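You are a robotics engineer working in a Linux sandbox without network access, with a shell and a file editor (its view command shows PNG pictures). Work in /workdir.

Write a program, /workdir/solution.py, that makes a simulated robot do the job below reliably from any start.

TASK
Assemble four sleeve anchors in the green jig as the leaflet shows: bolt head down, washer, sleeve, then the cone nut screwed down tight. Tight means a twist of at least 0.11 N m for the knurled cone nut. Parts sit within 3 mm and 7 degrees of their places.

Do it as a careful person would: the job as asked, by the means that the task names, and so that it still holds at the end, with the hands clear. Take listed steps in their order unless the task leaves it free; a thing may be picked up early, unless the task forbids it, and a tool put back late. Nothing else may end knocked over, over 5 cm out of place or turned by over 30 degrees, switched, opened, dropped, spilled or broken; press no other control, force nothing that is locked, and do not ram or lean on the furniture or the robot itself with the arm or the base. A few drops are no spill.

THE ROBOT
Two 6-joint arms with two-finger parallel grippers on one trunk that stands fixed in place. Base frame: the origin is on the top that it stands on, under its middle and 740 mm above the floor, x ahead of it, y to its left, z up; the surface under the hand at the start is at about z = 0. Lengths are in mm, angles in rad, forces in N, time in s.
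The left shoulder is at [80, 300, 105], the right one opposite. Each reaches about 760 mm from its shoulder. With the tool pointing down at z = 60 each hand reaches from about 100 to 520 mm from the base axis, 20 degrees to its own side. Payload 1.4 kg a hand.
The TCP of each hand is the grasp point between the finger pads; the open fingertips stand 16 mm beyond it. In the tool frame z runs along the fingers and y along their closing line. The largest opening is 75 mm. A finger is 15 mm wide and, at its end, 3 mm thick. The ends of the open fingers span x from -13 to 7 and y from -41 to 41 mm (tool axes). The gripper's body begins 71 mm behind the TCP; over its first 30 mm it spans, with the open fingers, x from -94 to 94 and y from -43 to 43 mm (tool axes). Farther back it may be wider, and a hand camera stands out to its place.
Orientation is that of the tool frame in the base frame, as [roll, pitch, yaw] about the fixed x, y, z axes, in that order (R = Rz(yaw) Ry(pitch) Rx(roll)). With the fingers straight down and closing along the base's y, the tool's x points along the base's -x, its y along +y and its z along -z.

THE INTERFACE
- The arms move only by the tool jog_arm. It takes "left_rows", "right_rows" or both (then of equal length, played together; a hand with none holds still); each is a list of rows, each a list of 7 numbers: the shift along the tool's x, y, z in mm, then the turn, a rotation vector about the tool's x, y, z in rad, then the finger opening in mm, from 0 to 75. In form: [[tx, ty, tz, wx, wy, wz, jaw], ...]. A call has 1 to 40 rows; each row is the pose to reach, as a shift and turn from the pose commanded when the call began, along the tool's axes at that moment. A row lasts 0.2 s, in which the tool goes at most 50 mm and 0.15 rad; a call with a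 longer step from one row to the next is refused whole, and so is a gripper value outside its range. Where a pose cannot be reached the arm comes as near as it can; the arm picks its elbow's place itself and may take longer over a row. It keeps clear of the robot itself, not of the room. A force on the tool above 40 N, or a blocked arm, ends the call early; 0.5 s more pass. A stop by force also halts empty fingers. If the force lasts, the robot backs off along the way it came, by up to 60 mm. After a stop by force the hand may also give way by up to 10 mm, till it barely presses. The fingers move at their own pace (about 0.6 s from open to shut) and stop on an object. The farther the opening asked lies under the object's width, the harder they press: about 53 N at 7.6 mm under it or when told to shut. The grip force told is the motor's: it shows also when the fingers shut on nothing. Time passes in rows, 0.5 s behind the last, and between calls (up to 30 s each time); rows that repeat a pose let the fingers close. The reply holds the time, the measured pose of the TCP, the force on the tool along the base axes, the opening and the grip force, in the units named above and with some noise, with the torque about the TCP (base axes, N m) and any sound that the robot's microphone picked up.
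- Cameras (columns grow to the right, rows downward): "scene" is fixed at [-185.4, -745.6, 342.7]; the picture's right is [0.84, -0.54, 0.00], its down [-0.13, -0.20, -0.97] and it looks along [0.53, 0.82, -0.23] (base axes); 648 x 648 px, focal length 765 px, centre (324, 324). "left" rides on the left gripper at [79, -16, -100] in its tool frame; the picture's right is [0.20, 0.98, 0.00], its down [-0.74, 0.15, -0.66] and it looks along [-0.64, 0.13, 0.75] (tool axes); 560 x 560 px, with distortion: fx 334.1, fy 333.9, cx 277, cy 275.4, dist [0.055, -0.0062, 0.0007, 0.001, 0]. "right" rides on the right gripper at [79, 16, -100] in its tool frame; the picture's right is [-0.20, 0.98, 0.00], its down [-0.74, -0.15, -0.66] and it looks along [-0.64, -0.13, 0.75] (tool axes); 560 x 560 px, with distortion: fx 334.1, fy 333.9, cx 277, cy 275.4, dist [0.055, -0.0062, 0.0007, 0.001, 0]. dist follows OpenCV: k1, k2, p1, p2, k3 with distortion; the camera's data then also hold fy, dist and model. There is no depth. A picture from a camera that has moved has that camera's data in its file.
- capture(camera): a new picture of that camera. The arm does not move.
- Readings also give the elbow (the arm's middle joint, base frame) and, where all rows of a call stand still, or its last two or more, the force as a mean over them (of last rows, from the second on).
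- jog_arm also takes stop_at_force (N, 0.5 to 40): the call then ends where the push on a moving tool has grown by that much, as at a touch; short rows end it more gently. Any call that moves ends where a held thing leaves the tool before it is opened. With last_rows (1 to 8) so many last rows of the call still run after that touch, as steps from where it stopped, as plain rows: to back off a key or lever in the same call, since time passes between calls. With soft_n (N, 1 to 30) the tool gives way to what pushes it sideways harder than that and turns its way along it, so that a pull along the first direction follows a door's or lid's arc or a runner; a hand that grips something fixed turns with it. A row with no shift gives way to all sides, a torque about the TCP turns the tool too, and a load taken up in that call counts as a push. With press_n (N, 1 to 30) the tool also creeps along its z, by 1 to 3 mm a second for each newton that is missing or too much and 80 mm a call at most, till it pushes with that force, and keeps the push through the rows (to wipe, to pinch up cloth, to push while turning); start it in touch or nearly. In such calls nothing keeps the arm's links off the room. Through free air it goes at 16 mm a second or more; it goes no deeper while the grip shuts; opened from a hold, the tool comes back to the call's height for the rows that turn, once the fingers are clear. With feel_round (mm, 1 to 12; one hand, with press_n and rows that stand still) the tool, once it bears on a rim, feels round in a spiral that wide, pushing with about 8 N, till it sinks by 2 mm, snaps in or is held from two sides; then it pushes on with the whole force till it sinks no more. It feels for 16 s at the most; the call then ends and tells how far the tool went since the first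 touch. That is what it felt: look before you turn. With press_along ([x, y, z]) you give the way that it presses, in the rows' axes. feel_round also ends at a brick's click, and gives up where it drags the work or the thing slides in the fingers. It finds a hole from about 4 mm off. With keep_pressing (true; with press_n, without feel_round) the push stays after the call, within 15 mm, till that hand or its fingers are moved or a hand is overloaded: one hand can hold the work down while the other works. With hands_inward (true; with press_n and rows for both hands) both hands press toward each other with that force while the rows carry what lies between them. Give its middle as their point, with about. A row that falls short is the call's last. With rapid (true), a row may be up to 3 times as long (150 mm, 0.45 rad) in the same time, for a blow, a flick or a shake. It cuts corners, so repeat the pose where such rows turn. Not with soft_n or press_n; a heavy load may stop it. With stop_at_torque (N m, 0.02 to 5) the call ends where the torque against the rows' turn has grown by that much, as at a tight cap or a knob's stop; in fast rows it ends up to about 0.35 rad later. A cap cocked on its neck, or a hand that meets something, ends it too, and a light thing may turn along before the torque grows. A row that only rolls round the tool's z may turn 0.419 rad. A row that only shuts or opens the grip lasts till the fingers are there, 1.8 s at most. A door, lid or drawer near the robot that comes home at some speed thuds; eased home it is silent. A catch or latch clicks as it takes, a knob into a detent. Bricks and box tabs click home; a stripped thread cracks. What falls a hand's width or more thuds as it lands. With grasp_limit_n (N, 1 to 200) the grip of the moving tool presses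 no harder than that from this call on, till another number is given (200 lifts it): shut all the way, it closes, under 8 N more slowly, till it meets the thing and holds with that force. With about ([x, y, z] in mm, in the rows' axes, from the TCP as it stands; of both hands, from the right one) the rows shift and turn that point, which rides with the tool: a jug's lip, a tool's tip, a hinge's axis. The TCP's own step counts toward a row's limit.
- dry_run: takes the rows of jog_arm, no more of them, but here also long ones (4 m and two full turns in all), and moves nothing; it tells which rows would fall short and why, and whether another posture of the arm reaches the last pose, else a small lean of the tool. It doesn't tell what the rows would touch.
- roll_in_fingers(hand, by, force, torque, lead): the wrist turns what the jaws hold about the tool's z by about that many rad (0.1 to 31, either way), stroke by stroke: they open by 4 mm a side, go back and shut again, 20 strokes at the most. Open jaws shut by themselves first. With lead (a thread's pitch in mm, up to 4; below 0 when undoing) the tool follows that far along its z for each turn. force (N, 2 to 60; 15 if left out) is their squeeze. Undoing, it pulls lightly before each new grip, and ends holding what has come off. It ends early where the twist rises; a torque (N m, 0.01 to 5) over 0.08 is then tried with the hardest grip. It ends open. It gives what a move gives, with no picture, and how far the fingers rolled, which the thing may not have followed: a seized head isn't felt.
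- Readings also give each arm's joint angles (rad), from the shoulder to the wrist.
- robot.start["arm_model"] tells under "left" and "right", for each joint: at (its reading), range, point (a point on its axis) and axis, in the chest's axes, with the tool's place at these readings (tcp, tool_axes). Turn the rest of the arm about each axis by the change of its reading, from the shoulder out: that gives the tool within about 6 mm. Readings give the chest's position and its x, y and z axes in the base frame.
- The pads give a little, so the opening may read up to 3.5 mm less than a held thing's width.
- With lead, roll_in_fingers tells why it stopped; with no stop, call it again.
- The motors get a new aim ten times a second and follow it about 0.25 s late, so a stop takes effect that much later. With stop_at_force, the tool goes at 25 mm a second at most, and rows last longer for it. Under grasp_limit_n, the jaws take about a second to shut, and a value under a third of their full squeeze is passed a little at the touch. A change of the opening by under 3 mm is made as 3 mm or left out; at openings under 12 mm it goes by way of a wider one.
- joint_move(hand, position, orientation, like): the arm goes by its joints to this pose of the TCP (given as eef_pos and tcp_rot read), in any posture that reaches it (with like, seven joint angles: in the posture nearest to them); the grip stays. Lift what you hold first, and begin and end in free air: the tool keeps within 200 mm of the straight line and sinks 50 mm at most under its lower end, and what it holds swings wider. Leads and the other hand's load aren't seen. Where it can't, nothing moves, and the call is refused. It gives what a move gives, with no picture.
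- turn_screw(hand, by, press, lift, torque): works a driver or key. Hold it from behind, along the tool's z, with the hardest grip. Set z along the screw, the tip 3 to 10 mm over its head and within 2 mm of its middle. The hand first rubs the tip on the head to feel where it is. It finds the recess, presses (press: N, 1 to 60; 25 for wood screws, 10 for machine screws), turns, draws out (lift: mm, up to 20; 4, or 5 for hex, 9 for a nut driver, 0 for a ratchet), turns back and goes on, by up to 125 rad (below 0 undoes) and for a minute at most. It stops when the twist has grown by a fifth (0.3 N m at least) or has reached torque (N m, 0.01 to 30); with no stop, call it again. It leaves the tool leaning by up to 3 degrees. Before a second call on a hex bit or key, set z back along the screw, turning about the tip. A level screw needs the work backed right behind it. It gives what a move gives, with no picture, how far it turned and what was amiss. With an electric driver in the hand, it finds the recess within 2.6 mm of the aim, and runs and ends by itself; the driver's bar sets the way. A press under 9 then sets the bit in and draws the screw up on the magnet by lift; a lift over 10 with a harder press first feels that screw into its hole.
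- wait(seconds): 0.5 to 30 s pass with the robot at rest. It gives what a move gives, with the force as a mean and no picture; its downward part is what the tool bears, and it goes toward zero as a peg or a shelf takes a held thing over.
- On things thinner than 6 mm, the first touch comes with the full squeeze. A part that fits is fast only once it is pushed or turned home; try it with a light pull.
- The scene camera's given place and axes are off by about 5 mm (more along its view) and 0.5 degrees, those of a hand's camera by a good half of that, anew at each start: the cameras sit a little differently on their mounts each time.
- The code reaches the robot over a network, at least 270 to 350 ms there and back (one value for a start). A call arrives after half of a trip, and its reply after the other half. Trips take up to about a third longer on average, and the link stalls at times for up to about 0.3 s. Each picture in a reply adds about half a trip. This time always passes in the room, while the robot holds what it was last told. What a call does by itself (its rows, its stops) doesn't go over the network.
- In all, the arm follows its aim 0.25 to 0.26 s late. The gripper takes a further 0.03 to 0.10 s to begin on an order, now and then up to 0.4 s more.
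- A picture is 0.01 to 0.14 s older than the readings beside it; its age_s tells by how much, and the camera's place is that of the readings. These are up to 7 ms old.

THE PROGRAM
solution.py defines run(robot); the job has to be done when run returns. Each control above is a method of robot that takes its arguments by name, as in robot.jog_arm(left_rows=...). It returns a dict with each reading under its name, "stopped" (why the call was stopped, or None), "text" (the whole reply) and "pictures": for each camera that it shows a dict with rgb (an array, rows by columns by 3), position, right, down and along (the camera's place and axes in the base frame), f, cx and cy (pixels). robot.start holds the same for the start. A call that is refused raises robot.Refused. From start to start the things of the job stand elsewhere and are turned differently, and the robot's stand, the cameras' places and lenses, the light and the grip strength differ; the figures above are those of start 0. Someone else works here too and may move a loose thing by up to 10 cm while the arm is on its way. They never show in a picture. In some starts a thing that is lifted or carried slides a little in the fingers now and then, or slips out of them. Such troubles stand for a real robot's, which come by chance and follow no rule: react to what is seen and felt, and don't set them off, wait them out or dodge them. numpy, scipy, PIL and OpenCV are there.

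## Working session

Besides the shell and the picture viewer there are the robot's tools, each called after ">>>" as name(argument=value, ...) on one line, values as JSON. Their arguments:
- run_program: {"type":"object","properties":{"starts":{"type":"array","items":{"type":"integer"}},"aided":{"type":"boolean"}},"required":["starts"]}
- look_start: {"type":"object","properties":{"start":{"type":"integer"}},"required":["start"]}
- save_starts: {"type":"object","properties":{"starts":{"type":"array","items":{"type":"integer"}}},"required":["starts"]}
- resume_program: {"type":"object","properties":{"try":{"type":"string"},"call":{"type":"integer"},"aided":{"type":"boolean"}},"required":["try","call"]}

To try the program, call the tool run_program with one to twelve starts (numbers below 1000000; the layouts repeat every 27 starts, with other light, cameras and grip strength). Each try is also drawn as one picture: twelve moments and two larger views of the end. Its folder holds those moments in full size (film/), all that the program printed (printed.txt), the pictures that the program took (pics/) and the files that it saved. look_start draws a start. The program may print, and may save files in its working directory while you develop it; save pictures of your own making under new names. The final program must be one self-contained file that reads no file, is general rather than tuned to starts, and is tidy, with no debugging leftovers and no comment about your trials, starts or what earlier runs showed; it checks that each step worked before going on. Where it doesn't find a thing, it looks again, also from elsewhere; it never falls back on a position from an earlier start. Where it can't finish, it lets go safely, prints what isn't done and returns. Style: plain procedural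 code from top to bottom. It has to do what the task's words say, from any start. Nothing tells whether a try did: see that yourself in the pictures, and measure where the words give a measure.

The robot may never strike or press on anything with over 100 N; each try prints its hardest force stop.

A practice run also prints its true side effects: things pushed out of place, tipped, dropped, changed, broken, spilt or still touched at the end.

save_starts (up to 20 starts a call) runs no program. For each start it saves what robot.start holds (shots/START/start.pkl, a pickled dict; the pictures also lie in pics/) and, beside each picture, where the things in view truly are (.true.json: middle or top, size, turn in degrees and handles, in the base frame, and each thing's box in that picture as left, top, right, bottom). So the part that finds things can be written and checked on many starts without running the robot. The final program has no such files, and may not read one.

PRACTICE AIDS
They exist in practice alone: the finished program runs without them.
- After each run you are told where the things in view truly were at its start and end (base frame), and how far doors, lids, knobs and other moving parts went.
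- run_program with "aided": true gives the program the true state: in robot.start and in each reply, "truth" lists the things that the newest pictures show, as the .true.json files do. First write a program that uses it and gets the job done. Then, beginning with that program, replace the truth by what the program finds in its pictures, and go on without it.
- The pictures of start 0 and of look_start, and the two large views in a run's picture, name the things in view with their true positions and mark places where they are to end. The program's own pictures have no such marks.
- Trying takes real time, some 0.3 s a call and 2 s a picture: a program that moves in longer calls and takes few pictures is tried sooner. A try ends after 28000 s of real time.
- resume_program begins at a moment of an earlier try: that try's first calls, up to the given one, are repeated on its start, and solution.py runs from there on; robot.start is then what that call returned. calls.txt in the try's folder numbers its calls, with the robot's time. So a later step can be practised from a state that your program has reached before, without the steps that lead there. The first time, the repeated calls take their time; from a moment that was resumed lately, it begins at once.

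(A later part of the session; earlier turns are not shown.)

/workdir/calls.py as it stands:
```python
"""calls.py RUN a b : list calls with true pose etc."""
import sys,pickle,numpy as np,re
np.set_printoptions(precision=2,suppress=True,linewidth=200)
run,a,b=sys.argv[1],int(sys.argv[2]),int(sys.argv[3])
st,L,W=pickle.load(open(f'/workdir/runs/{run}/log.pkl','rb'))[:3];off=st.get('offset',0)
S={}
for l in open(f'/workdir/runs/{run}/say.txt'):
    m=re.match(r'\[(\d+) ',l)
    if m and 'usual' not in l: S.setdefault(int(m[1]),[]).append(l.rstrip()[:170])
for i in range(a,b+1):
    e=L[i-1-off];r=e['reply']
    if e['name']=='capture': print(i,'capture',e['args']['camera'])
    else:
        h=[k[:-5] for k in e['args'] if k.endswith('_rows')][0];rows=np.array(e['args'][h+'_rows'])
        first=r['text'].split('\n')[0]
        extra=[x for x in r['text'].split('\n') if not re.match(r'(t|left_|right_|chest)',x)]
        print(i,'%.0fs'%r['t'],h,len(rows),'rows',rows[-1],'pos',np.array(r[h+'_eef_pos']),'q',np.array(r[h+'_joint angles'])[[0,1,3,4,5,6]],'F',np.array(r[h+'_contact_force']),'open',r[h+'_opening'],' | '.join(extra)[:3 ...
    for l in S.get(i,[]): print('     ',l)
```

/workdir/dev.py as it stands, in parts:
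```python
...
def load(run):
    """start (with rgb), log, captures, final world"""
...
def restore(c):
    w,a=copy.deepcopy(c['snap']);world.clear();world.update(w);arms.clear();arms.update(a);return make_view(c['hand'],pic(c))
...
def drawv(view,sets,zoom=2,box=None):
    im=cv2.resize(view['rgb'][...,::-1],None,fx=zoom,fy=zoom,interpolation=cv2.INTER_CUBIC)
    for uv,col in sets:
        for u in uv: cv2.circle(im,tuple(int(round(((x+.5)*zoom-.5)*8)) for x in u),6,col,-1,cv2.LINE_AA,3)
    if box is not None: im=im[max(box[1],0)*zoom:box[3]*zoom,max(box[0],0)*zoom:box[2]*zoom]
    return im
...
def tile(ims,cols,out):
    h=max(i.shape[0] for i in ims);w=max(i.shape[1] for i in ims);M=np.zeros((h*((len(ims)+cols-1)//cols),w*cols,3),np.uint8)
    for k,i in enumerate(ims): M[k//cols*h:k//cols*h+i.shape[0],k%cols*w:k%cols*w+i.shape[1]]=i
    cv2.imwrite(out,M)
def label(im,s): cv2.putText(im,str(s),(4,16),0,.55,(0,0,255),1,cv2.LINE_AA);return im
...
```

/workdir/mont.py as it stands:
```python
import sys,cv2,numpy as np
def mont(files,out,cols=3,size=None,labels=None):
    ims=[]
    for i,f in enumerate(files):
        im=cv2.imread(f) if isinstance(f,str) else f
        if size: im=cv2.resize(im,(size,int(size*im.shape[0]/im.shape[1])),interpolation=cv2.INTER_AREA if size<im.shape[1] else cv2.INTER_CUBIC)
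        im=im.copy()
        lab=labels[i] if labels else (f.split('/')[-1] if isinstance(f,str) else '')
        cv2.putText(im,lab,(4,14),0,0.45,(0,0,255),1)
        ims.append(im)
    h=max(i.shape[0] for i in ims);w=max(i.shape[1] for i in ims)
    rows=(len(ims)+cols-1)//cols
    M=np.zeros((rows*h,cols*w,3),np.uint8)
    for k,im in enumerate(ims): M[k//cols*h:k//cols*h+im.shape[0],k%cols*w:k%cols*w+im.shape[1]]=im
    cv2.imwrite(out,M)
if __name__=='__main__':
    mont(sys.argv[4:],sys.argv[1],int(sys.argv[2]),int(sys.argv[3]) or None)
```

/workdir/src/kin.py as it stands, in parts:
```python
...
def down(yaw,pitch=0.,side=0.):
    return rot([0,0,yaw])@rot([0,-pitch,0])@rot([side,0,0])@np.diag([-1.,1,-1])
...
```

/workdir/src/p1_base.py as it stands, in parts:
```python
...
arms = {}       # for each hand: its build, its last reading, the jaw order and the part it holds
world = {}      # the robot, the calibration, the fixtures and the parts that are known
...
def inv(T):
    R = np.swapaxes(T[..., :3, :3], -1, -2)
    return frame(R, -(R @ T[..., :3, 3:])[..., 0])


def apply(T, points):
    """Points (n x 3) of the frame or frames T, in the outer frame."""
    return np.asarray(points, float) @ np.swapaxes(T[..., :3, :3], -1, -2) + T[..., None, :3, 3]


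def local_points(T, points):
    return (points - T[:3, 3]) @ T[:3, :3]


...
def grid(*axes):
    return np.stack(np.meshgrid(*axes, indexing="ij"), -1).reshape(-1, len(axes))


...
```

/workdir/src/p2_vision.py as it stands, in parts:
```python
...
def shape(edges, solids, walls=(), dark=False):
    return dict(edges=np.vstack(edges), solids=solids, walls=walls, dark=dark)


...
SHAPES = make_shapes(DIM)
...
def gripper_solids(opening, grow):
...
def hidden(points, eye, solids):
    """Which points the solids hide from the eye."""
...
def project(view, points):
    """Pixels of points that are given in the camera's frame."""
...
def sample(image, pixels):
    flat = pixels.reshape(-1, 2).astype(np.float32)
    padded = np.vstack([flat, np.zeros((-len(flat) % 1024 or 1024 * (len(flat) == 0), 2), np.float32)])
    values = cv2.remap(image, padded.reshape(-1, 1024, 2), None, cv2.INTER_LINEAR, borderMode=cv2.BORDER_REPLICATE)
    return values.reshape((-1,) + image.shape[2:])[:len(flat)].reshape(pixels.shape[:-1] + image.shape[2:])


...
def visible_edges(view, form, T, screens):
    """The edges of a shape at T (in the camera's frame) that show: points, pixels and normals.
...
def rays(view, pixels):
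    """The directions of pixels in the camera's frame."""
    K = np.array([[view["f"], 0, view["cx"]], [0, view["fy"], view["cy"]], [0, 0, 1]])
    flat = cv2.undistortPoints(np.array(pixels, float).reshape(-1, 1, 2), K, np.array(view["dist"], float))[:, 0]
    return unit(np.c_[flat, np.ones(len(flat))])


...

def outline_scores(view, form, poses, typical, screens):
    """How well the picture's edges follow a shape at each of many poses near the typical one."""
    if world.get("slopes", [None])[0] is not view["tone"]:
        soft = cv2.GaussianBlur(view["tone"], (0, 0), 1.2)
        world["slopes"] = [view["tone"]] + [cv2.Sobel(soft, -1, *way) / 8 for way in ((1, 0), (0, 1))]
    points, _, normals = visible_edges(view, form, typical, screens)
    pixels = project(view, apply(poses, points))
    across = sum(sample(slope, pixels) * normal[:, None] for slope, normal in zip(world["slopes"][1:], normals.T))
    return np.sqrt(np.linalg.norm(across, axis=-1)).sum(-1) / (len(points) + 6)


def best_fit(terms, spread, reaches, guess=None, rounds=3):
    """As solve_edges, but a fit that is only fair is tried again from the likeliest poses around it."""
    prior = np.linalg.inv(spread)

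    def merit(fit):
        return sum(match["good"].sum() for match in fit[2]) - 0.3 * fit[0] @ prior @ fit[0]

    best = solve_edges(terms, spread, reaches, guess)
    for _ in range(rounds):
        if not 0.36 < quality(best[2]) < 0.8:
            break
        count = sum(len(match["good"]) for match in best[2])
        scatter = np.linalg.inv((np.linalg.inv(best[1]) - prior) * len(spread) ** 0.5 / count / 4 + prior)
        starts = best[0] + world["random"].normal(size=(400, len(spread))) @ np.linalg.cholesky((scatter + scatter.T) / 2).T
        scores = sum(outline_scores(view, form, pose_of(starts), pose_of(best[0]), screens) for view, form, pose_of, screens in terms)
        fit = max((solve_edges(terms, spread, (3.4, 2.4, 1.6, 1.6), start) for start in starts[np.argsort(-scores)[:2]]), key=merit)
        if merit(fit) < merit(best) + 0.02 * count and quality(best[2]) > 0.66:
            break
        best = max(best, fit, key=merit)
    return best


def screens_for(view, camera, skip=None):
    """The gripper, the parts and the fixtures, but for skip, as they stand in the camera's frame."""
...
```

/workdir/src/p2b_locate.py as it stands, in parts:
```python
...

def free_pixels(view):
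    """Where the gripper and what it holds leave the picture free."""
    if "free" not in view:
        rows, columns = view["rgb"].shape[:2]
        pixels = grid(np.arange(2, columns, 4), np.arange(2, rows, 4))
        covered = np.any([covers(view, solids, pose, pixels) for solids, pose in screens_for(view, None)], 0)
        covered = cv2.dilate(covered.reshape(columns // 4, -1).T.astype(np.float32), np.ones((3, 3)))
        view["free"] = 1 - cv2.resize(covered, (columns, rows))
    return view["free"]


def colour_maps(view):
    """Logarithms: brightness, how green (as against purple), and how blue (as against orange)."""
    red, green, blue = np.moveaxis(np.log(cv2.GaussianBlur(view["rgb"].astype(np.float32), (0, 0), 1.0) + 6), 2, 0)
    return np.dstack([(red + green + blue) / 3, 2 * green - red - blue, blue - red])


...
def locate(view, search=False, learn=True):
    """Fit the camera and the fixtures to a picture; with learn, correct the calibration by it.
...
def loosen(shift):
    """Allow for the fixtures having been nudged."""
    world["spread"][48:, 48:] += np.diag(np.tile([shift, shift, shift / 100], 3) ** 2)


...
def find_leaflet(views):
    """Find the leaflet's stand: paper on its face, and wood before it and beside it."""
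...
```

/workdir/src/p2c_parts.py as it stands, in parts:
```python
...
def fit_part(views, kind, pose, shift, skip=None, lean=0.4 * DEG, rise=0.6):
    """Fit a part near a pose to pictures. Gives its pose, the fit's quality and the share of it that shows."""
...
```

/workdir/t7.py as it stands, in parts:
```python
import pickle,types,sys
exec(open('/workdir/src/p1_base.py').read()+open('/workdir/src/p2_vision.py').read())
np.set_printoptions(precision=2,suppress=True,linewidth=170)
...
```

```bash
cd /workdir; python calls.py 014_start1 223 236;  python calls.py 014_start1 183 187; python calls.py 014_start0 257 285
```

```text
223 428s right 11 rows [-17.86 276.46 -87.59  -0.24  -0.    -0.57   0.  ] pos [212.1  97.4 173.8] q [1.21 0.43 1.11 1.21 1.64 0.18] F [-1.6 -2.2 -3.2] open 17.4 right joints allow a turn about the tool's z of: [1.92, -2.269]
224 capture right
      [224 428s] grip [0.19 0.02 0.03] [ 0.04  0.27 -0.02] 0.68 open 17.4
      [224 428s] bolt under [-0.36 -0.4   0.  ] 0.8 0.64
225 430s right 4 rows [ 6.3  -0.37 14.78  0.   -0.    0.    0.  ] pos [211.8  96.2 156.5] q [1.21 0.42 1.19 1.15 1.64 0.18] F [0.4 2.  0.5] open 17.4 right joints allow a turn about the tool's z of: [1.92, -2.269]
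      [225 430s] settle 0 [-1.31 -0.97 -1.73]
226 432s right 4 rows [-0.41 -0.15 -0.28  0.   -0.    0.    0.  ] pos [212.3  96.2 157.1] q [1.21 0.42 1.19 1.15 1.64 0.18] F [-0.2  1.5 -0.5] open 17.4 right joints allow a turn about the tool's z of: [1.92, -2.269]
      [226 432s] settle 1 [-0.77 -0.97 -1.13]
227 434s right 4 rows [-0.29 -0.04 -0.17  0.   -0.    0.    0.  ] pos [213.   96.7 159.1] q [1.21 0.42 1.18 1.15 1.64 0.18] F [-0.1  1.2  0.3] open 17.4 right joints allow a turn about the tool's z of: [1.92, -2.269]
      [227 434s] settle 2 [-0.12 -0.25  0.9 ]
228 435s right 4 rows [ 3.86  0.17  9.48  0.   -0.   -0.    0.  ] pos [215.4 103.3 152.2] q [1.21 0.4  1.24 1.07 1.64 0.18] F [1.7 2.5 4.3] open 17.4 right joints allow a turn about the tool's z of: [1.92, -2.269]
229 capture right
      [229 435s] grip [-0.31 -0.09  0.41] [ 0.08 -0.07 -0.03] 0.7 open 17.4
      [229 435s] inside [ 8.97 -0.03  4.4 ] [1.7 2.5 4.3]
230 438s right 5 rows [ -9.55   0.11 -24.22  -0.     0.    -0.     0.  ] pos [212.6  98.3 174.7] q [1.22 0.43 1.11 1.2  1.64 0.18] F [ 0.1 -2.3 -2.8] open 17.4 right joints allow a turn about the tool's z of: [1.92, -2.269]
231 capture right
      [231 438s] grip [ 0.18  0.05 -0.07] [-0.04  0.32  0.02] 0.71 open 17.4
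      [231 438s] bolt under [-0.48 -0.31  0.  ] 0.8 0.64
232 440s right 4 rows [ 5.62  1.2  14.76 -0.   -0.01 -0.    0.  ] pos [211.1  96.4 157.1] q [1.22 0.41 1.21 1.13 1.64 0.18] F [0.9 2.4 1.3] open 17.4 right joints allow a turn about the tool's z of: [1.92, -2.269]
      [232 440s] settle 0 [-0.45 -1.44 -1.3 ]
233 442s right 4 rows [-0.42  0.05 -0.18 -0.   -0.   -0.    0.  ] pos [212.1  97.5 157.9] q [1.22 0.41 1.2  1.14 1.64 0.18] F [ 1.4  0.7 -0.2] open 17.4 right joints allow a turn about the tool's z of: [1.92, -2.269]
      [233 442s] settle 1 [ 0.58 -0.24 -0.5 ]
234 444s right 4 rows [ 3.84  0.21  9.1  -0.   -0.   -0.    0.  ] pos [211.9  97.  147.5] q [1.22 0.41 1.25 1.09 1.64 0.18] F [0.4 1.4 1.1] open 17.4 right joints allow a turn about the tool's z of: [1.92, -2.269]
235 capture right
      [235 444s] grip [-0.28 -0.02  0.23] [-0.03 -0.08  0.02] 0.71 open 17.4
      [235 444s] inside [-0.31 -0.51 -1.33] [0.4 1.4 1.1]
236 447s right 8 rows [23.64  0.27 55.68  0.   -0.    0.    0.  ] pos [210.8  97.5  87.2] q [1.22 0.39 1.51 0.84 1.64 0.18] F [0.5 1.4 0.4] open 17.4 right joints allow a turn about the tool's z of: [1.92, -2.269]
      [236 447s] down [ 0.05 -0.62 -0.67] [0.5 1.4 0.4]
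183 349s left 4 rows [ 0.02 -0.14  0.45  0.   -0.   -0.   29.7 ] pos [ 231.2 -114.3   69.2] q [1.04 0.59 1.31 1.19 1.45 1.87] F [ 0.8 -0.4  0.8] open 29.0 left joints allow a turn about the tool's z of: [4.014, -0.175]
      [183 349s] settle 1 [ 0.44 -0.05  1.96]
184 351s left 4 rows [ 0.    0.11  0.49  0.   -0.   -0.   29.7 ] pos [ 229.7 -114.    67.6] q [1.04 0.59 1.32 1.18 1.45 1.87] F [0.4 1.  0.5] open 29.0 left joints allow a turn about the tool's z of: [4.014, -0.175]
      [184 351s] settle 2 [-1.05  0.26  0.36]
185 352s left 1 rows [-0.  0. -0. -0. -0. -0.  0.] pos [ 230.  -114.5   67.5] q [1.04 0.59 1.32 1.18 1.45 1.88] F [-0.6  0.3  2.3] open 17.4 left joints allow a turn about the tool's z of: [4.014, -0.175]
      [185 352s] shut 17.4 [-0.73 -0.22  0.24] [-0.6  0.3  2.3]
186 354s left 6 rows [  4.29  -0.78 -37.66   0.     0.    -0.     0.  ] pos [ 232.2 -115.3  105.1] q [1.04 0.59 1.17 1.33 1.45 1.88] F [ 0.1  0.  -0.1] open 2.0 left joints allow a turn about the tool's z of: [1.222, -0.175] | stopped in row 6 (left hand): the held thing left the tool; the commanded pose is now the measured one
      [186 354s] STOPPED stopped in row 6 (left hand): the held thing left the tool; the commanded pose is now the measured one
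      [186 354s] TROUBLE the sleeve has left the fingers
187 356s left 1 rows [ 0. -0.  0.  0.  0.  0. 28.] pos [ 232.4 -115.1  105.1] q [1.04 0.59 1.17 1.33 1.45 1.88] F [ 0.6  0.3 -1.6] open 28.1 left joints allow a turn about the tool's z of: [1.222, -0.175]
257 capture right
      [257 460s] sits sleeve [0.39 0.07 0.17] 0.4 0.73 0.86
      [257 460s] TAKE right nut [ 337. -171.   10.] pitch 8 rating 1.45
258 465s right 18 rows [239.73  -7.71 -93.7    0.51   0.21   1.72  44.34] pos [ 331.1 -167.9  124.5] q [0.41 0.17 1.63 1.24 1.6  0.41] F [1.5 0.2 0.8] open 44.7 right joints allow a turn about the tool's z of: [1.571, -2.618]
259 capture right
      [259 465s] either 0.61 0.4
      [259 465s] check nut ['board'] [] [ 0.63 -0.34 -0.02] 0.61 1.02
260 468s right 4 rows [ 2.81 -1.   68.29  0.   -0.    0.   44.34] pos [ 333.  -169.9   59.1] q [0.41 0.2  1.85 0.98 1.6  0.41] F [-0.5  0.8  0.9] open 44.7 right joints allow a turn about the tool's z of: [1.571, -2.618]
261 capture right
      [261 468s] either 0.7 0.33
      [261 468s] check nut ['board'] [] [-0.5   0.26 -0.06] 0.7 1.05
262 470s right 7 rows [ 4.7  -0.48 38.43  0.   -0.    0.   30.34] pos [ 333.3 -169.4   19.6] q [0.41 0.25 1.96 0.83 1.62 0.41] F [ 0.  -0.6  0.7] open 29.5 right joints allow a turn about the tool's z of: [1.571, -2.618]
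      [262 470s] settle 0 [-0.38  1.02  0.61]
263 472s right 1 rows [ 0.  0. -0. -0. -0.  0.  0.] pos [ 334.4 -170.6   19. ] q [0.41 0.25 1.96 0.83 1.61 0.41] F [-1.3  0.2 -0.3] open 0.0 right joints allow a turn about the tool's z of: [1.571, -2.618]
      [263 472s] shut 0.0 [ 0.72 -0.19  0.02] [-1.3  0.2 -0.3]
      [263 472s] TROUBLE the fingers missed the nut
264 474s right 1 rows [ 0.  0.  0. -0.  0.  0. 28.] pos [ 334.3 -170.5   19.1] q [0.41 0.25 1.96 0.83 1.61 0.41] F [0.2 0.1 0.3] open 28.0 right joints allow a turn about the tool's z of: [1.571, -2.618]
265 477s right 12 rows [ -14.11   -0.2  -123.27    0.      0.     -0.     28.  ] pos [ 334.1 -170.   142.3] q [0.41 0.18 1.55 1.31 1.61 0.41] F [-0.4 -0.2 -0.8] open 28.0 right joints allow a turn about the tool's z of: [1.571, -2.618]
266 480s right 8 rows [ -4.63 -23.82  -7.21  -0.13   0.17   0.65  75.  ] pos [ 338.9 -195.6  149.9] q [0.16 0.17 1.57 1.38 1.41 0.81] F [-1.  -0.1  0.5] open 74.5 right joints allow a turn about the tool's z of: [1.222, -2.967]
267 capture right
268 485s right 12 rows [25.17  4.62 -6.56  0.1  -0.08 -1.21 75.  ] pos [ 320.5 -176.2  160.3] q [ 0.44  0.15  1.5   1.39  1.53 -0.11] F [-1.7 -1.4 -1.8] open 74.5 right joints allow a turn about the tool's z of: [2.269, -1.92]
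269 capture right
      [269 485s] either 0.69 0.51
      [269 485s] stock nut None [ 337. -308.   10.] 0.69 1.79
      [269 485s] stock nut None [ 226. -287.   22.] 0.0 0.0
      [269 485s] either 0.09 0.09
      [269 485s] stock nut None [ 336. -172.   10.] 0.09 1.81
      [269 485s] either 0.74 0.34
      [269 485s] stock nut None [ 337. -280.   11.] 0.74 1.88
      [269 485s] stock sleeve 2 [219.  89.  62.] 0.0 0.0
      [269 485s] stock sleeve 1 [170.  96.  62.] 0.0 0.0
      [269 485s] stock sleeve 3 [269.  83.  62.] 0.0 0.0
      [269 485s] stock sleeve 0 [120. 102.  62.] 0.0 0.0
      [269 485s] either 0.7 0.47
      [269 485s] guess nut 0.7 2.1 0.69 1.0 [ 383. -225.   10.]
      [269 485s] TAKE right nut [ 226. -287.   22.] pitch 8 rating 1.47
270 493s right 18 rows [140.5  -36.15  19.23   0.24  -0.02   1.77  44.34] pos [ 223.6 -278.5  127.1] q [ 0.   -0.38  2.1   1.4   1.69  1.23] F [ 0.7  0.5 -0.4] open 43.5 right joints allow a turn about the tool's z of: [0.698, -3.665]
271 capture right
      [271 493s] either 0.65 0.39
      [271 493s] check nut ['board'] [] [ 0.   -0.57 -0.04] 0.65 1.04
272 496s right 3 rows [ 1.66  1.24 51.81  0.   -0.    0.   44.34] pos [ 223.7 -283.    76.1] q [-0.02 -0.37  2.3   1.19  1.69  1.21] F [-0.7 -0.4  0.6] open 43.5 right joints allow a turn about the tool's z of: [0.698, -3.665]
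273 capture right
      [273 496s] either 0.72 0.36
      [273 496s] check nut ['board'] [] [-0.1  -0.05  0.02] 0.72 1.05
274 498s right 7 rows [ 4.1   1.21 38.41 -0.   -0.   -0.   30.34] pos [ 222.7 -284.3   36.7] q [-0.02 -0.34  2.44  1.02  1.7   1.21] F [-0.3  0.   0.1] open 30.5 right joints allow a turn about the tool's z of: [0.698, -3.665]
      [274 498s] settle 0 [-1.57 -0.06 -0.04]
275 500s right 4 rows [-0.11  0.37 -0.   -0.    0.   -0.   30.34] pos [ 224.  -284.5   37.1] q [-0.03 -0.34  2.44  1.02  1.7   1.2 ] F [-0.4 -0.1 -0.4] open 30.5 right joints allow a turn about the tool's z of: [0.698, -3.665]
      [275 500s] settle 1 [-0.28 -0.26  0.37]
276 502s right 1 rows [ 0. -0.  0.  0.  0. -0.  0.] pos [ 223.8 -285.    36.7] q [-0.03 -0.33  2.44  1.02  1.7   1.2 ] F [-0.6  0.   1.3] open 17.8 right joints allow a turn about the tool's z of: [0.698, -3.665]
      [276 502s] shut 17.8 [-0.5  -0.77 -0.05] [-0.6  0.   1.3]
277 504s right 6 rows [ -4.63  -0.75 -37.73  -0.     0.    -0.     0.  ] pos [ 224.1 -284.4   73.9] q [-0.03 -0.37  2.31  1.18  1.7   1.2 ] F [ 0.7 -0.5 -0.8] open 17.8 right joints allow a turn about the tool's z of: [0.698, -3.665]
278 capture right
      [278 504s] grip [-0.1  -0.11 -0.22] [ 0.01 -0.05 -0.  ] 0.74 open 17.8
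      [278 504s] SEAT right nut 0 1.41
279 509s right 26 rows [ 382.89   26.09 -123.13   -0.35   -0.     -2.63    0.  ] pos [200.7  33.2 155.5] q [1.15 0.43 1.16 1.44 1.58 0.22] F [-0.6 -0.5 -0.4] open 0.0 right joints allow a turn about the tool's z of: [1.92, -2.269] | heard: thud | stopped in row 21 (right hand): the held thing left the tool; the commanded pose is now the measured one
      [279 509s] STOPPED stopped in row 21 (right hand): the held thing left the tool; the commanded pose is now the measured one
      [279 509s] SOUND : [0.1, 0.1, 105.0]
      [279 509s] TROUBLE the nut has left the fingers
280 511s right 1 rows [ 0. -0. -0. -0.  0. -0. 28.] pos [200.5  33.3 155.2] q [1.15 0.43 1.16 1.44 1.58 0.22] F [-0.7 -0.1  0.2] open 28.0 right joints allow a turn about the tool's z of: [1.92, -2.269]
281 516s right 22 rows [ 344.72 -305.94 -239.32    0.74   -0.51    1.54   75.  ] pos [ 227.6 -448.4  351.1] q [-0.71 -0.34  1.24  1.46  1.6   0.04] F [-0.1  0.   0.6] open 74.8 right joints allow a turn about the tool's z of: [2.269, -2.269]
282 520s left 18 rows [ 282.58 -308.53  -53.17    0.62    0.91    0.8    75.  ] pos [227.8  75.  164.8] q [0.69 0.15 1.55 1.43 1.28 0.45] F [0.7 0.  0.8] open 75.0 left joints allow a turn about the tool's z of: [2.618, -1.571]
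283 capture left
284 526s left 8 rows [-17.76  12.49  14.93   0.02   0.13  -0.71  75.  ] pos [244.4  78.4 146. ] q [0.54 0.2  1.64 1.43 1.19 0.97] F [-0.2  1.4  0. ] open 75.0 left joints allow a turn about the tool's z of: [3.142, -1.047]
285 capture left
      [285 526s] stock nut None [ 339. -308.   10.] 0.0 0.0
      [285 526s] stock nut None [ 339. -281.   11.] 0.0 0.0
      [285 526s] stock nut None [ 384. -225.   10.] 0.0 0.0
      [285 526s] stock sleeve 2 [219.  89.  62.] 0.77 1.74
      [285 526s] sits sleeve [-0.81 -0.8   0.94] 0.5 0.78 1.74
      [285 526s] stock sleeve 1 [169.  96.  61.] 0.72 1.35
      [285 526s] sits sleeve [-0.78 -0.04 -0.59] 0.6 0.76 1.35
      [285 526s] stock sleeve 3 [269.  83.  61.] 0.68 1.74
      [285 526s] sits sleeve [-0.23 -0.31  0.86] 0.8 0.71 1.74
      [285 526s] stock sleeve 0 [120. 102.  61.] 0.73 0.86
      [285 526s] sits sleeve [-0.6  -0.84  0.36] 0.6 0.74 0.86
      [285 526s] either 0.58 0.43
      [285 526s] guess nut 0.58 1.6 0.43 -1.0 [213. -73.  10.]
      [285 526s] TAKE right nut [ 384. -225.   10.] pitch 16 rating 1.97
```

```bash
cd /workdir; export OMP_NUM_THREADS=1; python calls.py 014_start0 426 445 | cut -c1-220; python calls.py 014_start6 427 444 | cut -c1-220;  python calls.py 014_start6 536 550 | cut -c1-220
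```

```text
426 capture right
      [426 973s] either 0.68 0.53
      [426 973s] check nut ['board'] [] [-0.41 -0.27  0.  ] 0.68 1.05
427 976s right 7 rows [-0.58 -0.72 38.11 -0.    0.   -0.   30.34] pos [ 337.8 -304.3   20.1] q [-0.02  0.29  1.92  0.96  1.56  0.03] F [-0.8  0.   1.4] open 30.7 right joints allow a turn about the tool's z of: [2.094, -
      [427 976s] settle 0 [0.21 0.65 0.49]
428 978s right 1 rows [-0.  0. -0. -0. -0.  0.  0.] pos [ 337.4 -304.6   19.6] q [-0.03  0.3   1.92  0.96  1.56  0.03] F [-1.8  0.4  1.5] open 18.2 right joints allow a turn about the tool's z of: [2.094, -2.094]
      [428 978s] shut 18.2 [-0.21  0.35 -0.04] [-1.8  0.4  1.5]
429 980s right 6 rows [  1.02   0.16 -38.02  -0.     0.     0.     0.  ] pos [ 338.7 -304.8   55.2] q [-0.03  0.26  1.82  1.1   1.56  0.03] F [ 0.1 -0.1 -1.1] open 18.2 right joints allow a turn about the tool's z of: [2
430 capture right
      [430 980s] grip [-0.96  0.07 -0.05] [-0.    0.67  0.  ] 0.65 open 18.2
      [430 980s] PUT right nut [250. -20.   9.] lying 1.92
431 984s right 13 rows [104.3  280.05   3.36   0.01  -0.01  -0.57   0.  ] pos [280.1 -44.   85. ] q [0.82 0.36 1.55 1.17 1.57 0.35] F [-1.3 -1.3  0.6] open 0.0 right joints allow a turn about the tool's z of: [1.745, -2.
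      [431 984s] STOPPED stopped in row 11 (right hand): the held thing left the tool; the commanded pose is now the measured one
      [431 984s] TROUBLE the nut has left the fingers
432 985s right 1 rows [ 0. -0. -0. -0. -0. -0. 28.] pos [279.8 -44.   85.2] q [0.82 0.36 1.55 1.17 1.57 0.35] F [-0.4  0.7  0.7] open 28.0 right joints allow a turn about the tool's z of: [1.745, -2.443]
433 987s right 6 rows [ -3.3    0.58 -59.22   0.     0.     0.    28.  ] pos [281.5 -44.  143.6] q [0.81 0.36 1.31 1.4  1.57 0.35] F [-1.1 -0.6 -1.4] open 28.0 right joints allow a turn about the tool's z of: [1.745, -2.
434 990s right 10 rows [-10.84 -43.55 -12.7   -0.23   0.25   0.91  75.  ] pos [309.8 -79.7 155.6] q [0.47 0.36 1.36 1.48 1.26 0.89] F [ 0.7 -0.1  0.9] open 74.8 right joints allow a turn about the tool's z of: [1.047, -3
435 capture right
436 994s right 11 rows [20.17 -7.65 -8.35  0.02 -0.09 -1.04 75.  ] pos [288.2 -79.8 168.5] q [0.62 0.3  1.33 1.46 1.3  0.05] F [ 0.8  0.3 -0.1] open 74.8 right joints allow a turn about the tool's z of: [2.094, -2.094]
437 capture right
      [437 994s] stock nut 1 [169.  96. 100.] 0.0 0.0
      [437 994s] stock nut 0 [120. 102. 100.] 0.0 0.0
      [437 994s] either 0.66 0.56
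      [437 994s] stock nut None [213. -73.  10.] 0.66 1.06
      [437 994s] stock sleeve 2 [218.  89.  61.] 0.75 0.86
      [437 994s] sits sleeve [-0.6  -0.09 -0.04] 0.3 0.7 0.86
      [437 994s] stock sleeve 3 [269.  83.  62.] 0.73 0.86
      [437 994s] sits sleeve [0.26 0.06 0.25] 0.5 0.72 0.86
      [437 994s] either 0.53 0.51
      [437 994s] guess nut 0.53 1.9 0.41 0.0 [382. -53.   9.]
      [437 994s] either 0.54 0.55
      [437 994s] guess nut 0.54 1.9 0.36 0.0 [379. -53.   9.]
438 999s right 9 rows [-68.84 -34.56   5.77   0.11  -0.26   0.8   75.  ] pos [363.5 -68.8 158. ] q [0.53 0.33 1.32 1.26 1.49 0.78] F [1.  1.7 1. ] open 74.8 right joints allow a turn about the tool's z of: [1.222, -2.967
439 capture right
      [439 999s] either 0.56 0.41
      [439 999s] guess nut 0.56 1.0 0.39 -1.0 [378. -58.  10.]
      [439 999s] TROUBLE no nut can be taken
440 1006s right 1 rows [ 0. -0.  0.  0.  0.  0. 75.] pos [363.4 -68.9 157.8] q [0.53 0.33 1.32 1.26 1.49 0.78] F [ 0.5 -0.3  0. ] open 74.8 right joints allow a turn about the tool's z of: [1.222, -2.967]
441 1009s right 7 rows [ -0.64 -24.35 -26.13   0.06   0.12   0.62  75.  ] pos [356.2 -98.1 176.8] q [0.4  0.28 1.34 1.42 1.4  1.26] F [2.1 1.3 0. ] open 74.8 right joints allow a turn about the tool's z of: [0.698, -3.49
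442 capture right
443 1014s right 14 rows [ 5.9  -3.91  9.3   0.03 -0.02 -1.39 75.  ] pos [348.2 -93.2 168.9] q [0.56 0.4  1.16 1.45 1.44 0.04] F [ 1.7 -0.2  0.9] open 74.8 right joints allow a turn about the tool's z of: [2.094, -2.094]
444 capture right
      [444 1014s] stock nut 1 [169.  96. 100.] 0.0 0.0
      [444 1014s] stock nut 0 [120. 102. 100.] 0.0 0.0
      [444 1014s] stock nut None [213. -74.  10.] 0.0 0.0
      [444 1014s] either 0.52 0.45
      [444 1014s] stock nut None [378. -57.  10.] 0.52 2.01
      [444 1014s] stock sleeve 2 [219.  89.  62.] 0.0 0.0
      [444 1014s] stock sleeve 3 [269.  83.  62.] 0.0 0.0
      [444 1014s] TROUBLE no nut can be taken
445 1019s right 1 rows [-0. -0.  0.  0. -0.  0. 75.] pos [348.4 -93.3 168.9] q [0.56 0.4  1.16 1.45 1.44 0.04] F [ 1.   0.2 -0.5] open 74.8 right joints allow a turn about the tool's z of: [2.094, -2.094]
427 945s left 4 rows [ -0.12   2.86 -33.76   0.    -0.    -0.    30.34] pos [242.  167.7 140. ] q [ 0.43 -0.18  1.93  1.48  1.55  1.94] F [-0.9  1.1 -0.8] open 30.8 left joints allow a turn about the tool's z of: [4.189,
      [427 945s] TAKE right nut [ 268. -265.    9.] pitch -55 rating 1.8 relay
428 950s left 15 rows [-274.09   57.   -190.59    0.36   -0.7     0.74   75.  ] pos [218.4 442.6 339.2] q [-0.72 -0.34  1.26  1.52  1.58 -0.01] F [ 1.7 -0.6  0.4] open 74.9 left joints allow a turn about the tool's z of:
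429 956s right 24 rows [207.69 161.53 114.83  -1.53   0.02  -1.82  44.34] pos [ 256.9 -288.1  112.3] q [-0.22 -0.17  2.05  1.48  1.   -1.93] F [ 1.1 -0.6 -0.1] open 43.6 right joints allow a turn about the tool's z of: [
430 capture right
      [430 956s] either 0.28 0.25
      [430 956s] check nut ['board', 'jig', 'rack'] [] [-0.68  2.64  0.12] 0.28 1.06
      [430 956s] TROUBLE the nut is not where it was
431 958s right 1 rows [ 0.   0.   0.   0.   0.  -0.  53.6] pos [ 257.3 -287.3  112.2] q [-0.22 -0.17  2.05  1.48  1.   -1.94] F [ 0.5  0.1 -0.3] open 53.6 right joints allow a turn about the tool's z of: [4.189, 0.0]
432 959s right 1 rows [-4.3   0.1  -6.14  0.    0.   -0.   53.6 ] pos [ 257.1 -286.9  118.5] q [-0.22 -0.17  2.03  1.5   1.   -1.94] F [-0.2  0.2 -1.1] open 53.6 right joints allow a turn about the tool's z of: [4.189, 0
433 964s right 20 rows [-21.7    9.21 -28.84   0.73   0.4    1.82  75.  ] pos [ 248.  -285.3  156.1] q [ 0.08 -0.2   1.87  1.42  1.67  0.35] F [-0.8 -0.1 -1.2] open 74.6 right joints allow a turn about the tool's z of: [
434 capture right
435 969s right 9 rows [-13.83  -2.82   1.71  -0.11   0.06  -0.85  75.  ] pos [ 261.4 -292.9  154.9] q [ 0.12 -0.11  1.81  1.45  1.57 -0.44] F [0.8 0.  0.3] open 74.6 right joints allow a turn about the tool's z of: [2.79
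436 capture right
      [436 969s] stock nut None [354. -71.   9.] 0.0 0.0
      [436 969s] stock nut 0 [249. 213. 101.] 0.0 0.0
      [436 969s] stock nut 1 [258. 164. 100.] 0.0 0.0
      [436 969s] stock sleeve 3 [275.  65.  62.] 0.0 0.0
      [436 969s] stock sleeve 2 [267. 115.  62.] 0.0 0.0
      [436 969s] either 0.61 0.62
      [436 969s] guess nut 0.61 1.0 0.32 0.0 [ 208. -480.    9.]
      [436 969s] TAKE right nut [ 208. -480.    9.] pitch 61 rating 1.88 relay
437 980s right 33 rows [ 165.91 -104.95   27.09    0.69    0.1    -2.74   44.34] pos [ 176.6 -469.9  127.6] q [-1.55 -0.23  2.18  1.32  1.1   1.31] F [-0.8  0.2  0.9] open 43.6 right joints allow a turn about the tool's 
438 capture right
      [438 980s] either 0.33 0.27
      [438 980s] check nut [] [] [-1.08 -2.78  0.  ] 0.33 0.68
      [438 980s] TROUBLE the nut is not where it was
439 981s right 1 rows [ 0.   0.  -0.  -0.   0.   0.  53.6] pos [ 177. -470.  128.] q [-1.55 -0.23  2.18  1.32  1.1   1.32] F [ 0.1 -1.1  0.5] open 53.6 right joints allow a turn about the tool's z of: [0.698, -3.665]
440 983s right 3 rows [  8.23  -0.33 -14.89  -0.    -0.    -0.    53.6 ] pos [ 177.2 -470.1  143.6] q [-1.55 -0.23  2.12  1.39  1.1   1.32] F [1.  1.  0.1] open 53.6 right joints allow a turn about the tool's z of: [0.69
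441 988s right 23 rows [15.82  6.68 -9.21  0.69 -0.36 -2.19 75.  ] pos [ 188.7 -473.2  159.8] q [-0.81  0.    1.7   1.5   1.69 -0.17] F [-0.7  0.8 -0.3] open 74.6 right joints allow a turn about the tool's z of: [2.443, 
442 capture right
443 994s right 11 rows [15.65 22.56 -3.95  0.16 -0.01 -1.09 75.  ] pos [ 190.  -446.1  162.5] q [-0.47 -0.21  1.92  1.47  1.8  -0.94] F [ 1.  -0.5 -0.1] open 74.6 right joints allow a turn about the tool's z of: [3.316, 
444 capture right
      [444 994s] stock nut None [354. -71.   9.] 0.0 0.0
      [444 994s] stock nut 0 [249. 213. 101.] 0.0 0.0
      [444 994s] stock nut 1 [258. 164. 100.] 0.0 0.0
      [444 994s] stock sleeve 3 [275.  65.  62.] 0.0 0.0
      [444 994s] stock sleeve 2 [267. 115.  62.] 0.0 0.0
      [444 994s] either 0.7 0.59
      [444 994s] guess nut 0.7 1.1 0.83 0.0 [ 258. -267.    9.]
      [444 994s] TAKE right nut [ 258. -267.    9.] pitch 68 rating 1.91 relay
536 capture left
      [536 1249s] either 0.73 0.46
      [536 1249s] check nut ['board'] [] [1.18 1.25 0.06] 0.73 0.99
537 1252s left 7 rows [15.99 -2.42 34.63  0.01  0.    0.01 30.34] pos [349.3 -53.   16.9] q [0.97 0.68 1.34 0.92 2.01 0.97] F [-0.3 -0.5  0.1] open 29.8 left joints allow a turn about the tool's z of: [3.142, -1.047]
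      [537 1252s] settle 0 [ 1.17 -0.08  2.  ]
538 1253s left 4 rows [ 0.46  0.01  0.27  0.    0.    0.   30.34] pos [349.4 -52.3  16.2] q [0.97 0.68 1.34 0.93 2.01 0.96] F [ 0.3 -0.2  1.5] open 29.8 left joints allow a turn about the tool's z of: [3.142, -1.047]
      [538 1253s] settle 1 [1.29 0.64 1.13]
539 1255s left 1 rows [ 0. -0.  0.  0.  0. -0.  0.] pos [348.5 -52.3  15.6] q [0.97 0.68 1.34 0.93 2.01 0.96] F [-1.4  2.1 -0.8] open 18.0 left joints allow a turn about the tool's z of: [3.142, -1.047]
      [539 1255s] shut 18.0 [0.36 0.63 0.5 ] [-1.4  2.1 -0.8]
540 1257s left 6 rows [-16.63   2.7  -33.7    0.     0.     0.     0.  ] pos [349.  -53.5  49.6] q [0.97 0.67 1.23 1.05 2.01 0.96] F [ 0.8 -1.7 -0.2] open 18.0 left joints allow a turn about the tool's z of: [3.142, -1.0
541 capture left
      [541 1257s] grip [-0.4  -0.23 -0.28] [-0.11  0.98 -0.18] 0.75 open 18.0
      [541 1257s] PUT left nut [ 390. -120.    9.] lying 1.86
542 1262s left 12 rows [-33.06 -52.14  13.6    0.59  -0.04   0.98   0.  ] pos [ 387.1 -103.    50.8] q [ 0.87  0.75  1.11  0.82  1.47 -0.18] F [-1.5  2.5 -1.4] open 0.0 left joints allow a turn about the tool's z of: [1.
      [542 1262s] STOPPED stopped in row 12 (left hand): the held thing left the tool; the commanded pose is now the measured one
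      [542 1262s] TROUBLE the nut has left the fingers
543 1263s left 1 rows [-0.  0. -0.  0. -0.  0. 28.] pos [ 386.7 -103.4   51. ] q [ 0.87  0.75  1.11  0.82  1.47 -0.18] F [ 0.4  0.2 -0.2] open 28.0 left joints allow a turn about the tool's z of: [1.92, -2.269]
544 1265s left 8 rows [-35.38  -0.67 -69.22  -0.    -0.     0.    28.  ] pos [ 386.8 -103.7  129.3] q [ 0.87  0.81  0.7   1.17  1.47 -0.18] F [-2.4  2.7 -1.8] open 28.0 left joints allow a turn about the tool's z of: [1.
545 1271s left 25 rows [ 405.06  107.38 -440.72   -1.01   -0.17   -1.49   75.  ] pos [217.2 442.7 339.2] q [-0.72 -0.35  1.26  1.51  1.59  0.  ] F [ 1.4 -0.3  0.6] open 74.9 left joints allow a turn about the tool's z of
546 1274s right 13 rows [136.94 291.18  52.92  -0.49   0.92  -0.09  75.  ] pos [ 352.9 -190.6  198.3] q [0.09 0.21 1.37 1.48 1.19 0.56] F [ 0.4 -0.3  1.3] open 74.9 right joints allow a turn about the tool's z of: [1.396
547 capture right
548 1279s right 10 rows [-14.86  25.42  57.26   0.15   0.04  -0.94  75.  ] pos [ 379.2 -152.6  153.4] q [ 0.33  0.41  1.22  1.43  1.32 -0.14] F [0.1 0.4 0.2] open 74.9 right joints allow a turn about the tool's z of: [2.
549 capture right
      [549 1279s] stock nut 0 [249. 213. 101.] 0.0 0.0
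      [549 1279s] stock nut 1 [258. 164. 100.] 0.0 0.0
      [549 1279s] stock nut 2 [267. 115. 100.] 0.0 0.0
      [549 1279s] stock sleeve 3 [275.  65.  62.] 0.0 0.0
      [549 1279s] either 0.64 0.58
      [549 1279s] guess nut 0.64 2.1 0.49 -1.0 [ 387. -120.   10.]
      [549 1279s] TROUBLE no nut can be taken
550 1284s right 1 rows [-0. -0.  0.  0. -0.  0. 75.] pos [ 379.5 -152.6  153.3] q [ 0.33  0.41  1.22  1.43  1.32 -0.14] F [-1.  -0.9 -0.3] open 74.9 right joints allow a turn about the tool's z of: [2.269, -1.92]
```

```bash
cd /workdir; export OMP_NUM_THREADS=1; cat > tr.py <<'EOF'
"""tr.py RUN word [a b]: distinct true poses of things whose name has the word, with first and last call seen"""
import sys,pickle
run,word=sys.argv[1:3];a,b=(map(int,sys.argv[3:5]) if len(sys.argv)>3 else (0,9999))
st,L,W=pickle.load(open(f'/workdir/runs/{run}/log.pkl','rb'))[:3];off=st.get('offset',0)
T={}
for i,e in enumerate(L):
    if a<=i+1+off<=b:
        for t in e['reply'].get('truth') or []:
            if word in t['name']:
                k=(t['name'],tuple(round(x) for x in t['centre']),round(t.get('yaw',0)),round(t.get('tilt',0) or 0))
                T.setdefault(k,[i+1+off,0,0]);T[k][1]=i+1+off;T[k][2]+=1
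for k,v in T.items():
    if v[2]>=int(sys.argv[5]) if len(sys.argv)>5 else True: print(v,*k)
EOF
python tr.py 014_start6 nut 0 9999 2 | grep -v ", 10[0-9])"; echo; python tr.py 014_start0 nut 0 9999 2| grep -v ", 10[0-9])"; python - <<'EOF'
import pickle
st,L,W=pickle.load(open('/workdir/runs/014_start0/log.pkl','rb'))
print([t for t in L[443]['reply']['truth'] if 'nut' in t['name']])
EOF
```

```text
[1, 235, 235] knurled cone nut (255, -265, 9) -178 90
[1, 538, 538] knurled cone nut (341, -70, 9) 96 90
[1, 346, 346] knurled cone nut (250, -186, 22) -141 0
[1, 200, 118] knurled cone nut (224, -66, 22) -90 0
[236, 450, 215] knurled cone nut (244, -265, 9) -159 90
[348, 349, 2] knurled cone nut (251, -186, 58) -140 0
[350, 351, 2] knurled cone nut (165, 28, 48) -140 1
[352, 353, 2] knurled cone nut (165, 31, 10) -140 1
[354, 363, 10] knurled cone nut (165, 31, 10) -140 0
[367, 368, 2] knurled cone nut (243, 163, 130) -105 0
[451, 452, 2] knurled cone nut (244, -265, 45) -159 90
[455, 456, 2] knurled cone nut (168, 35, 13) -95 19
[457, 465, 9] knurled cone nut (166, 32, 10) -97 0
[467, 468, 2] knurled cone nut (165, 31, 46) -96 1
[469, 470, 2] knurled cone nut (250, 116, 130) -116 1
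[542, 666, 125] knurled cone nut (374, -119, 10) 55 180

[1, 275, 275] knurled cone nut (224, -285, 22) 135 0
[1, 427, 427] knurled cone nut (335, -305, 9) -92 90
[1, 261, 261] knurled cone nut (334, -169, 10) -108 0
[1, 284, 199] knurled cone nut (334, -278, 10) -62 0
[262, 291, 30] knurled cone nut (380, -222, 10) -103 0
[280, 546, 267] knurled cone nut (210, -71, 10) 102 180
[295, 296, 2] knurled cone nut (116, 102, 129) -49 1
[429, 430, 2] knurled cone nut (336, -305, 44) -93 90
[431, 546, 116] knurled cone nut (374, -54, 10) -30 180
[{'name': 'knurled cone nut', 'centre': [210.0, -71.0, 10.0], 'size': [19.0, 18.0, 20.0], 'yaw': 102.0, 'tilt': 180, 'foot_top_z': [0.0, 20.0]}, {'name': 'knurled cone nut', 'centre': [374.0, -54.0, 10.0], 'size': [19.0, 18.0, 20.0], 'yaw': -30.0, 'tilt': 180, 'foot_top_z': [0.0, 20.0]}, {'name': 'knurled cone nut', 'centre': [117.0, 105.0, 100.0], 'size': [19.0, 18.0, 20.0], 'yaw': 167.0, 'tilt': 0, 'foot_top_z': [90.0, 110.0]}]
```

```bash
cd /workdir; export OMP_NUM_THREADS=1; cat > t21.py <<'EOF'
exec(open('dev.py').read())
ims=[]
for run,calls in (('014_start0',[437,439,442,444,449]),('014_start6',[547,549,554])):
    st,L,caps,W=load(run)
    for c in caps:
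        if c['call'] in calls:
            v=restore(c);locate(v)
            for p in W[0]['parts']:
                if p['kind']=='nut' and p['socket'] is None:
                    pose,g,sh=fit_part([v],'nut',p['pose'],2.5,None) if not any(np.linalg.norm(q['pose'][:3,3]-p['pose'][:3,3])<9 for q in world['parts'] if q['pose'] is not None) else fit_part([v],'nut',p['pose'],2.5,[q for q in world['parts'] if q['pose'] is not None and np.linalg.norm(q['pose'][:3,3]-p['pose'][:3,3])<9][0])
                    if sh>.5:
                        px=visible_edges(v,SHAPES['nut'],inv(v['pose'])@pose,[])[1];m=px.mean(0).astype(int);box=(m[0]-26,m[1]-26,m[0]+26,m[1]+26)
                        ims+=[label(drawv(v,[],5,box),f'{c["call"]} {g:.2f}'),drawv(v,[(px,(0,0,255))],5,box)]
tile(ims[:18],6,'v/a.png')
EOF
python t21.py
```

```text
(no output)
```

View /workdir/v/a.png

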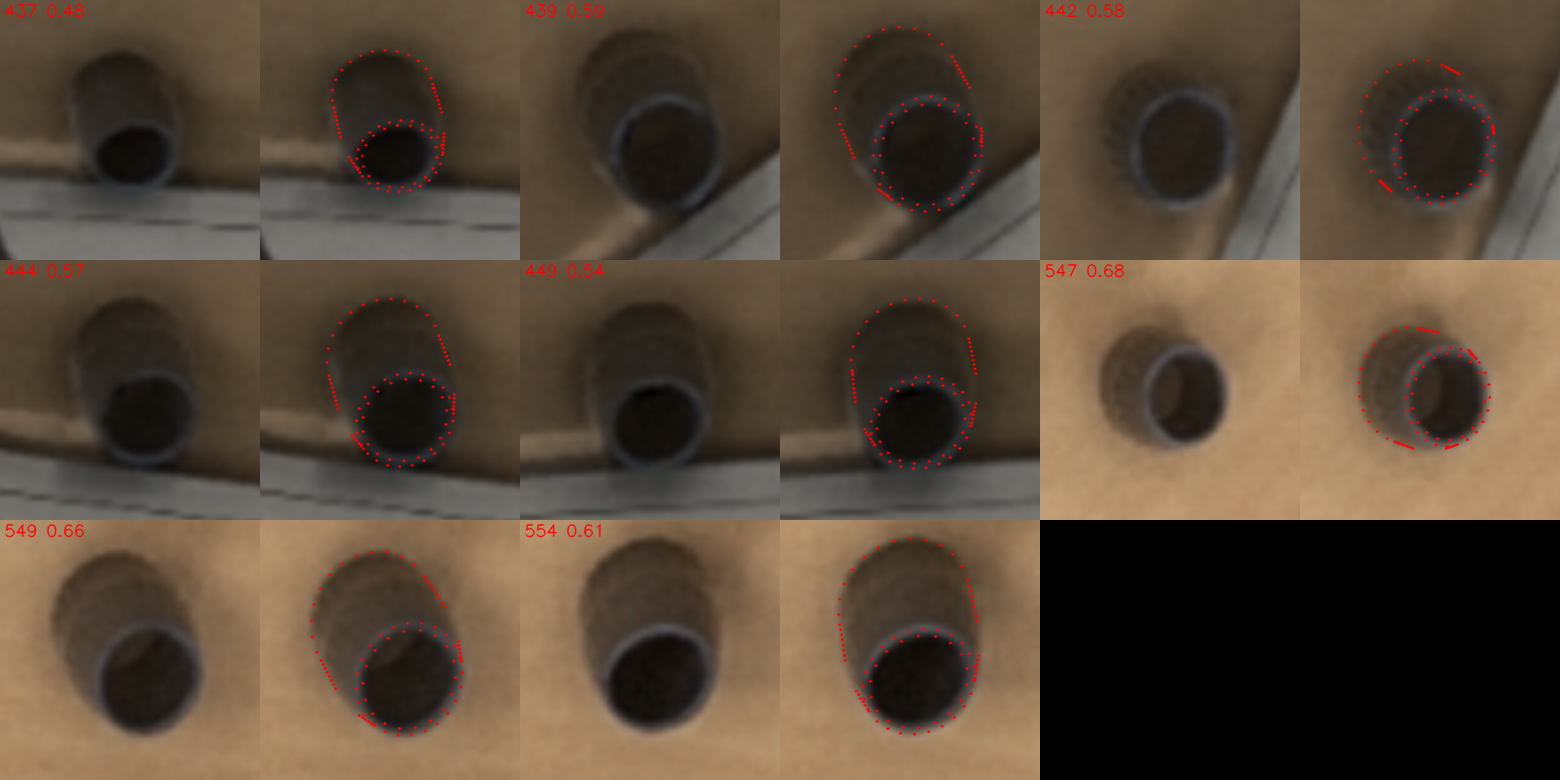

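```bash
cd /workdir; export OMP_NUM_THREADS=1; cp -r src old/src_ctx5
python - <<'EOF'
import re
s=open('/workdir/src/p2b_locate.py').read()
old=s[s.index('def free_pixels(view):'):s.index('def colour_maps(view):')]
new='''def clear_of(view, screens):
    """Where some solids, each with its pose in the camera's frame, leave a picture free."""
    rows, columns = view["rgb"].shape[:2]
    far = rays(view, grid(np.arange(1.5, columns, 4), np.arange(1.5, rows, 4))) * 2000
    covered = np.zeros(len(far), bool)
    for solids, pose in screens:
        covered |= hidden(local_points(pose, far), inv(pose)[:3, 3], solids)
    covered = cv2.dilate(covered.reshape(columns // 4, -1).T.astype(np.float32), np.ones((3, 3)))
    return 1 - cv2.resize(covered, (columns, rows))


def free_pixels(view):
    """Where the gripper and what it holds leave the picture free."""
    if "free" not in view:
        view["free"] = clear_of(view, screens_for(view, None))
    return view["free"]


'''
s=s.replace(old,new)
open('/workdir/src/p2b_locate.py','w').write(s)

s=open('/workdir/src/p2_vision.py').read()
old=s[s.index('def outline_scores('):s.index('def best_fit(')]
new='''def edge_strength(view, pixels, normals):
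    """How steeply the picture changes at some pixels, along some directions."""
    if "slopes" not in view:
        soft = cv2.GaussianBlur(view["tone"], (0, 0), 1.2)
        view["slopes"] = [cv2.Sobel(soft, -1, *way) / 8 for way in ((1, 0), (0, 1))]
    across = sum(sample(slope, pixels) * normals[..., k, None] for k, slope in enumerate(view["slopes"]))
    return np.sqrt(np.einsum("...c,...c", across, across))


def outline_scores(view, form, poses, typical, screens):
    """How well the picture's edges follow a shape at each of many poses near the typical one."""
    points, _, normals = visible_edges(view, form, typical, screens)
    return np.sqrt(edge_strength(view, project(view, apply(poses, points)), normals)).sum(-1) / (len(points) + 6)


'''
s=s.replace(old,new)
open('/workdir/src/p2_vision.py','w').write(s)
EOF
cat > t22.py <<'EOF'
# cache groups of located views (survey, take_stock) with the world as it was at the last of them
exec(open('dev.py').read())
def group(run,a,b):
    st,L,caps,W=load(run);cs=[c for c in caps if a<=c['call']<=b];V=[]
    for c in cs:
        v=restore(c);loosen(.04);locate(v,True);V.append(v)
    for v in V: locate(v,learn=False)
    if world['leaflet'] is None: find_leaflet(V)
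    T={}
    for c in cs:
        for t in c['truth'] or []: T[(t['name'],tuple(t['centre']))]=t
    for v,c in zip(V,cs):
        v['call']=c['call']
        for k in ('tone','slopes','tints','free','gripper'): v.pop(k,None)
    return dict(run=run,V=V,world=copy.deepcopy({k:x for k,x in world.items() if k!='slopes'}),arms=copy.deepcopy(arms),T=list(T.values()))
def opened(name):
    G=pickle.load(open(f'/workdir/v/g_{name}.pkl','rb'));world.clear();world.update(G['world']);arms.clear();arms.update(G['arms'])
    for v in G['V']: v.update(tone=cv2.GaussianBlur(np.sqrt(v['rgb'].astype(np.float32)+8)*16,(0,0),.6),gripper=gripper_solids(v['opening'],.9))
    return G['V'],G['T']
if __name__=='__main__' and 't22' in sys.argv[0]:
    for a in sys.argv[1:]:
        run,lo,hi=a.split(':');pickle.dump(group(run,int(lo),int(hi)),open(f'v/g_{run}_{lo}.pkl','wb'))
EOF
grep -h survey runs/014_start*/say.txt | cut -c1-30; python t22.py 014_start0:266:269 014_start0:282:285 014_start0:434:439 014_start6:433:436 014_start6:546:549 014_start1:188:193; ls -la v/g_*
```

```text
[28 68s] survey 13 [ 193.54   
[26 69s] survey 12 [ 219.18  1
[26 65s] survey 12 [ 252.61  1
[27 69s] survey 12 [ 263.88  1
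-rw-r--r-- 1 agent agent 1921914 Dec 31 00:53 v/g_014_start0_266.pkl
-rw-r--r-- 1 agent agent 1921957 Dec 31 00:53 v/g_014_start0_282.pkl
-rw-r--r-- 1 agent agent 2863604 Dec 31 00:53 v/g_014_start0_434.pkl
-rw-r--r-- 1 agent agent 1921133 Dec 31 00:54 v/g_014_start1_188.pkl
-rw-r--r-- 1 agent agent 1922161 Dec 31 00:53 v/g_014_start6_433.pkl
-rw-r--r-- 1 agent agent 1922514 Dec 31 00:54 v/g_014_start6_546.pkl
```

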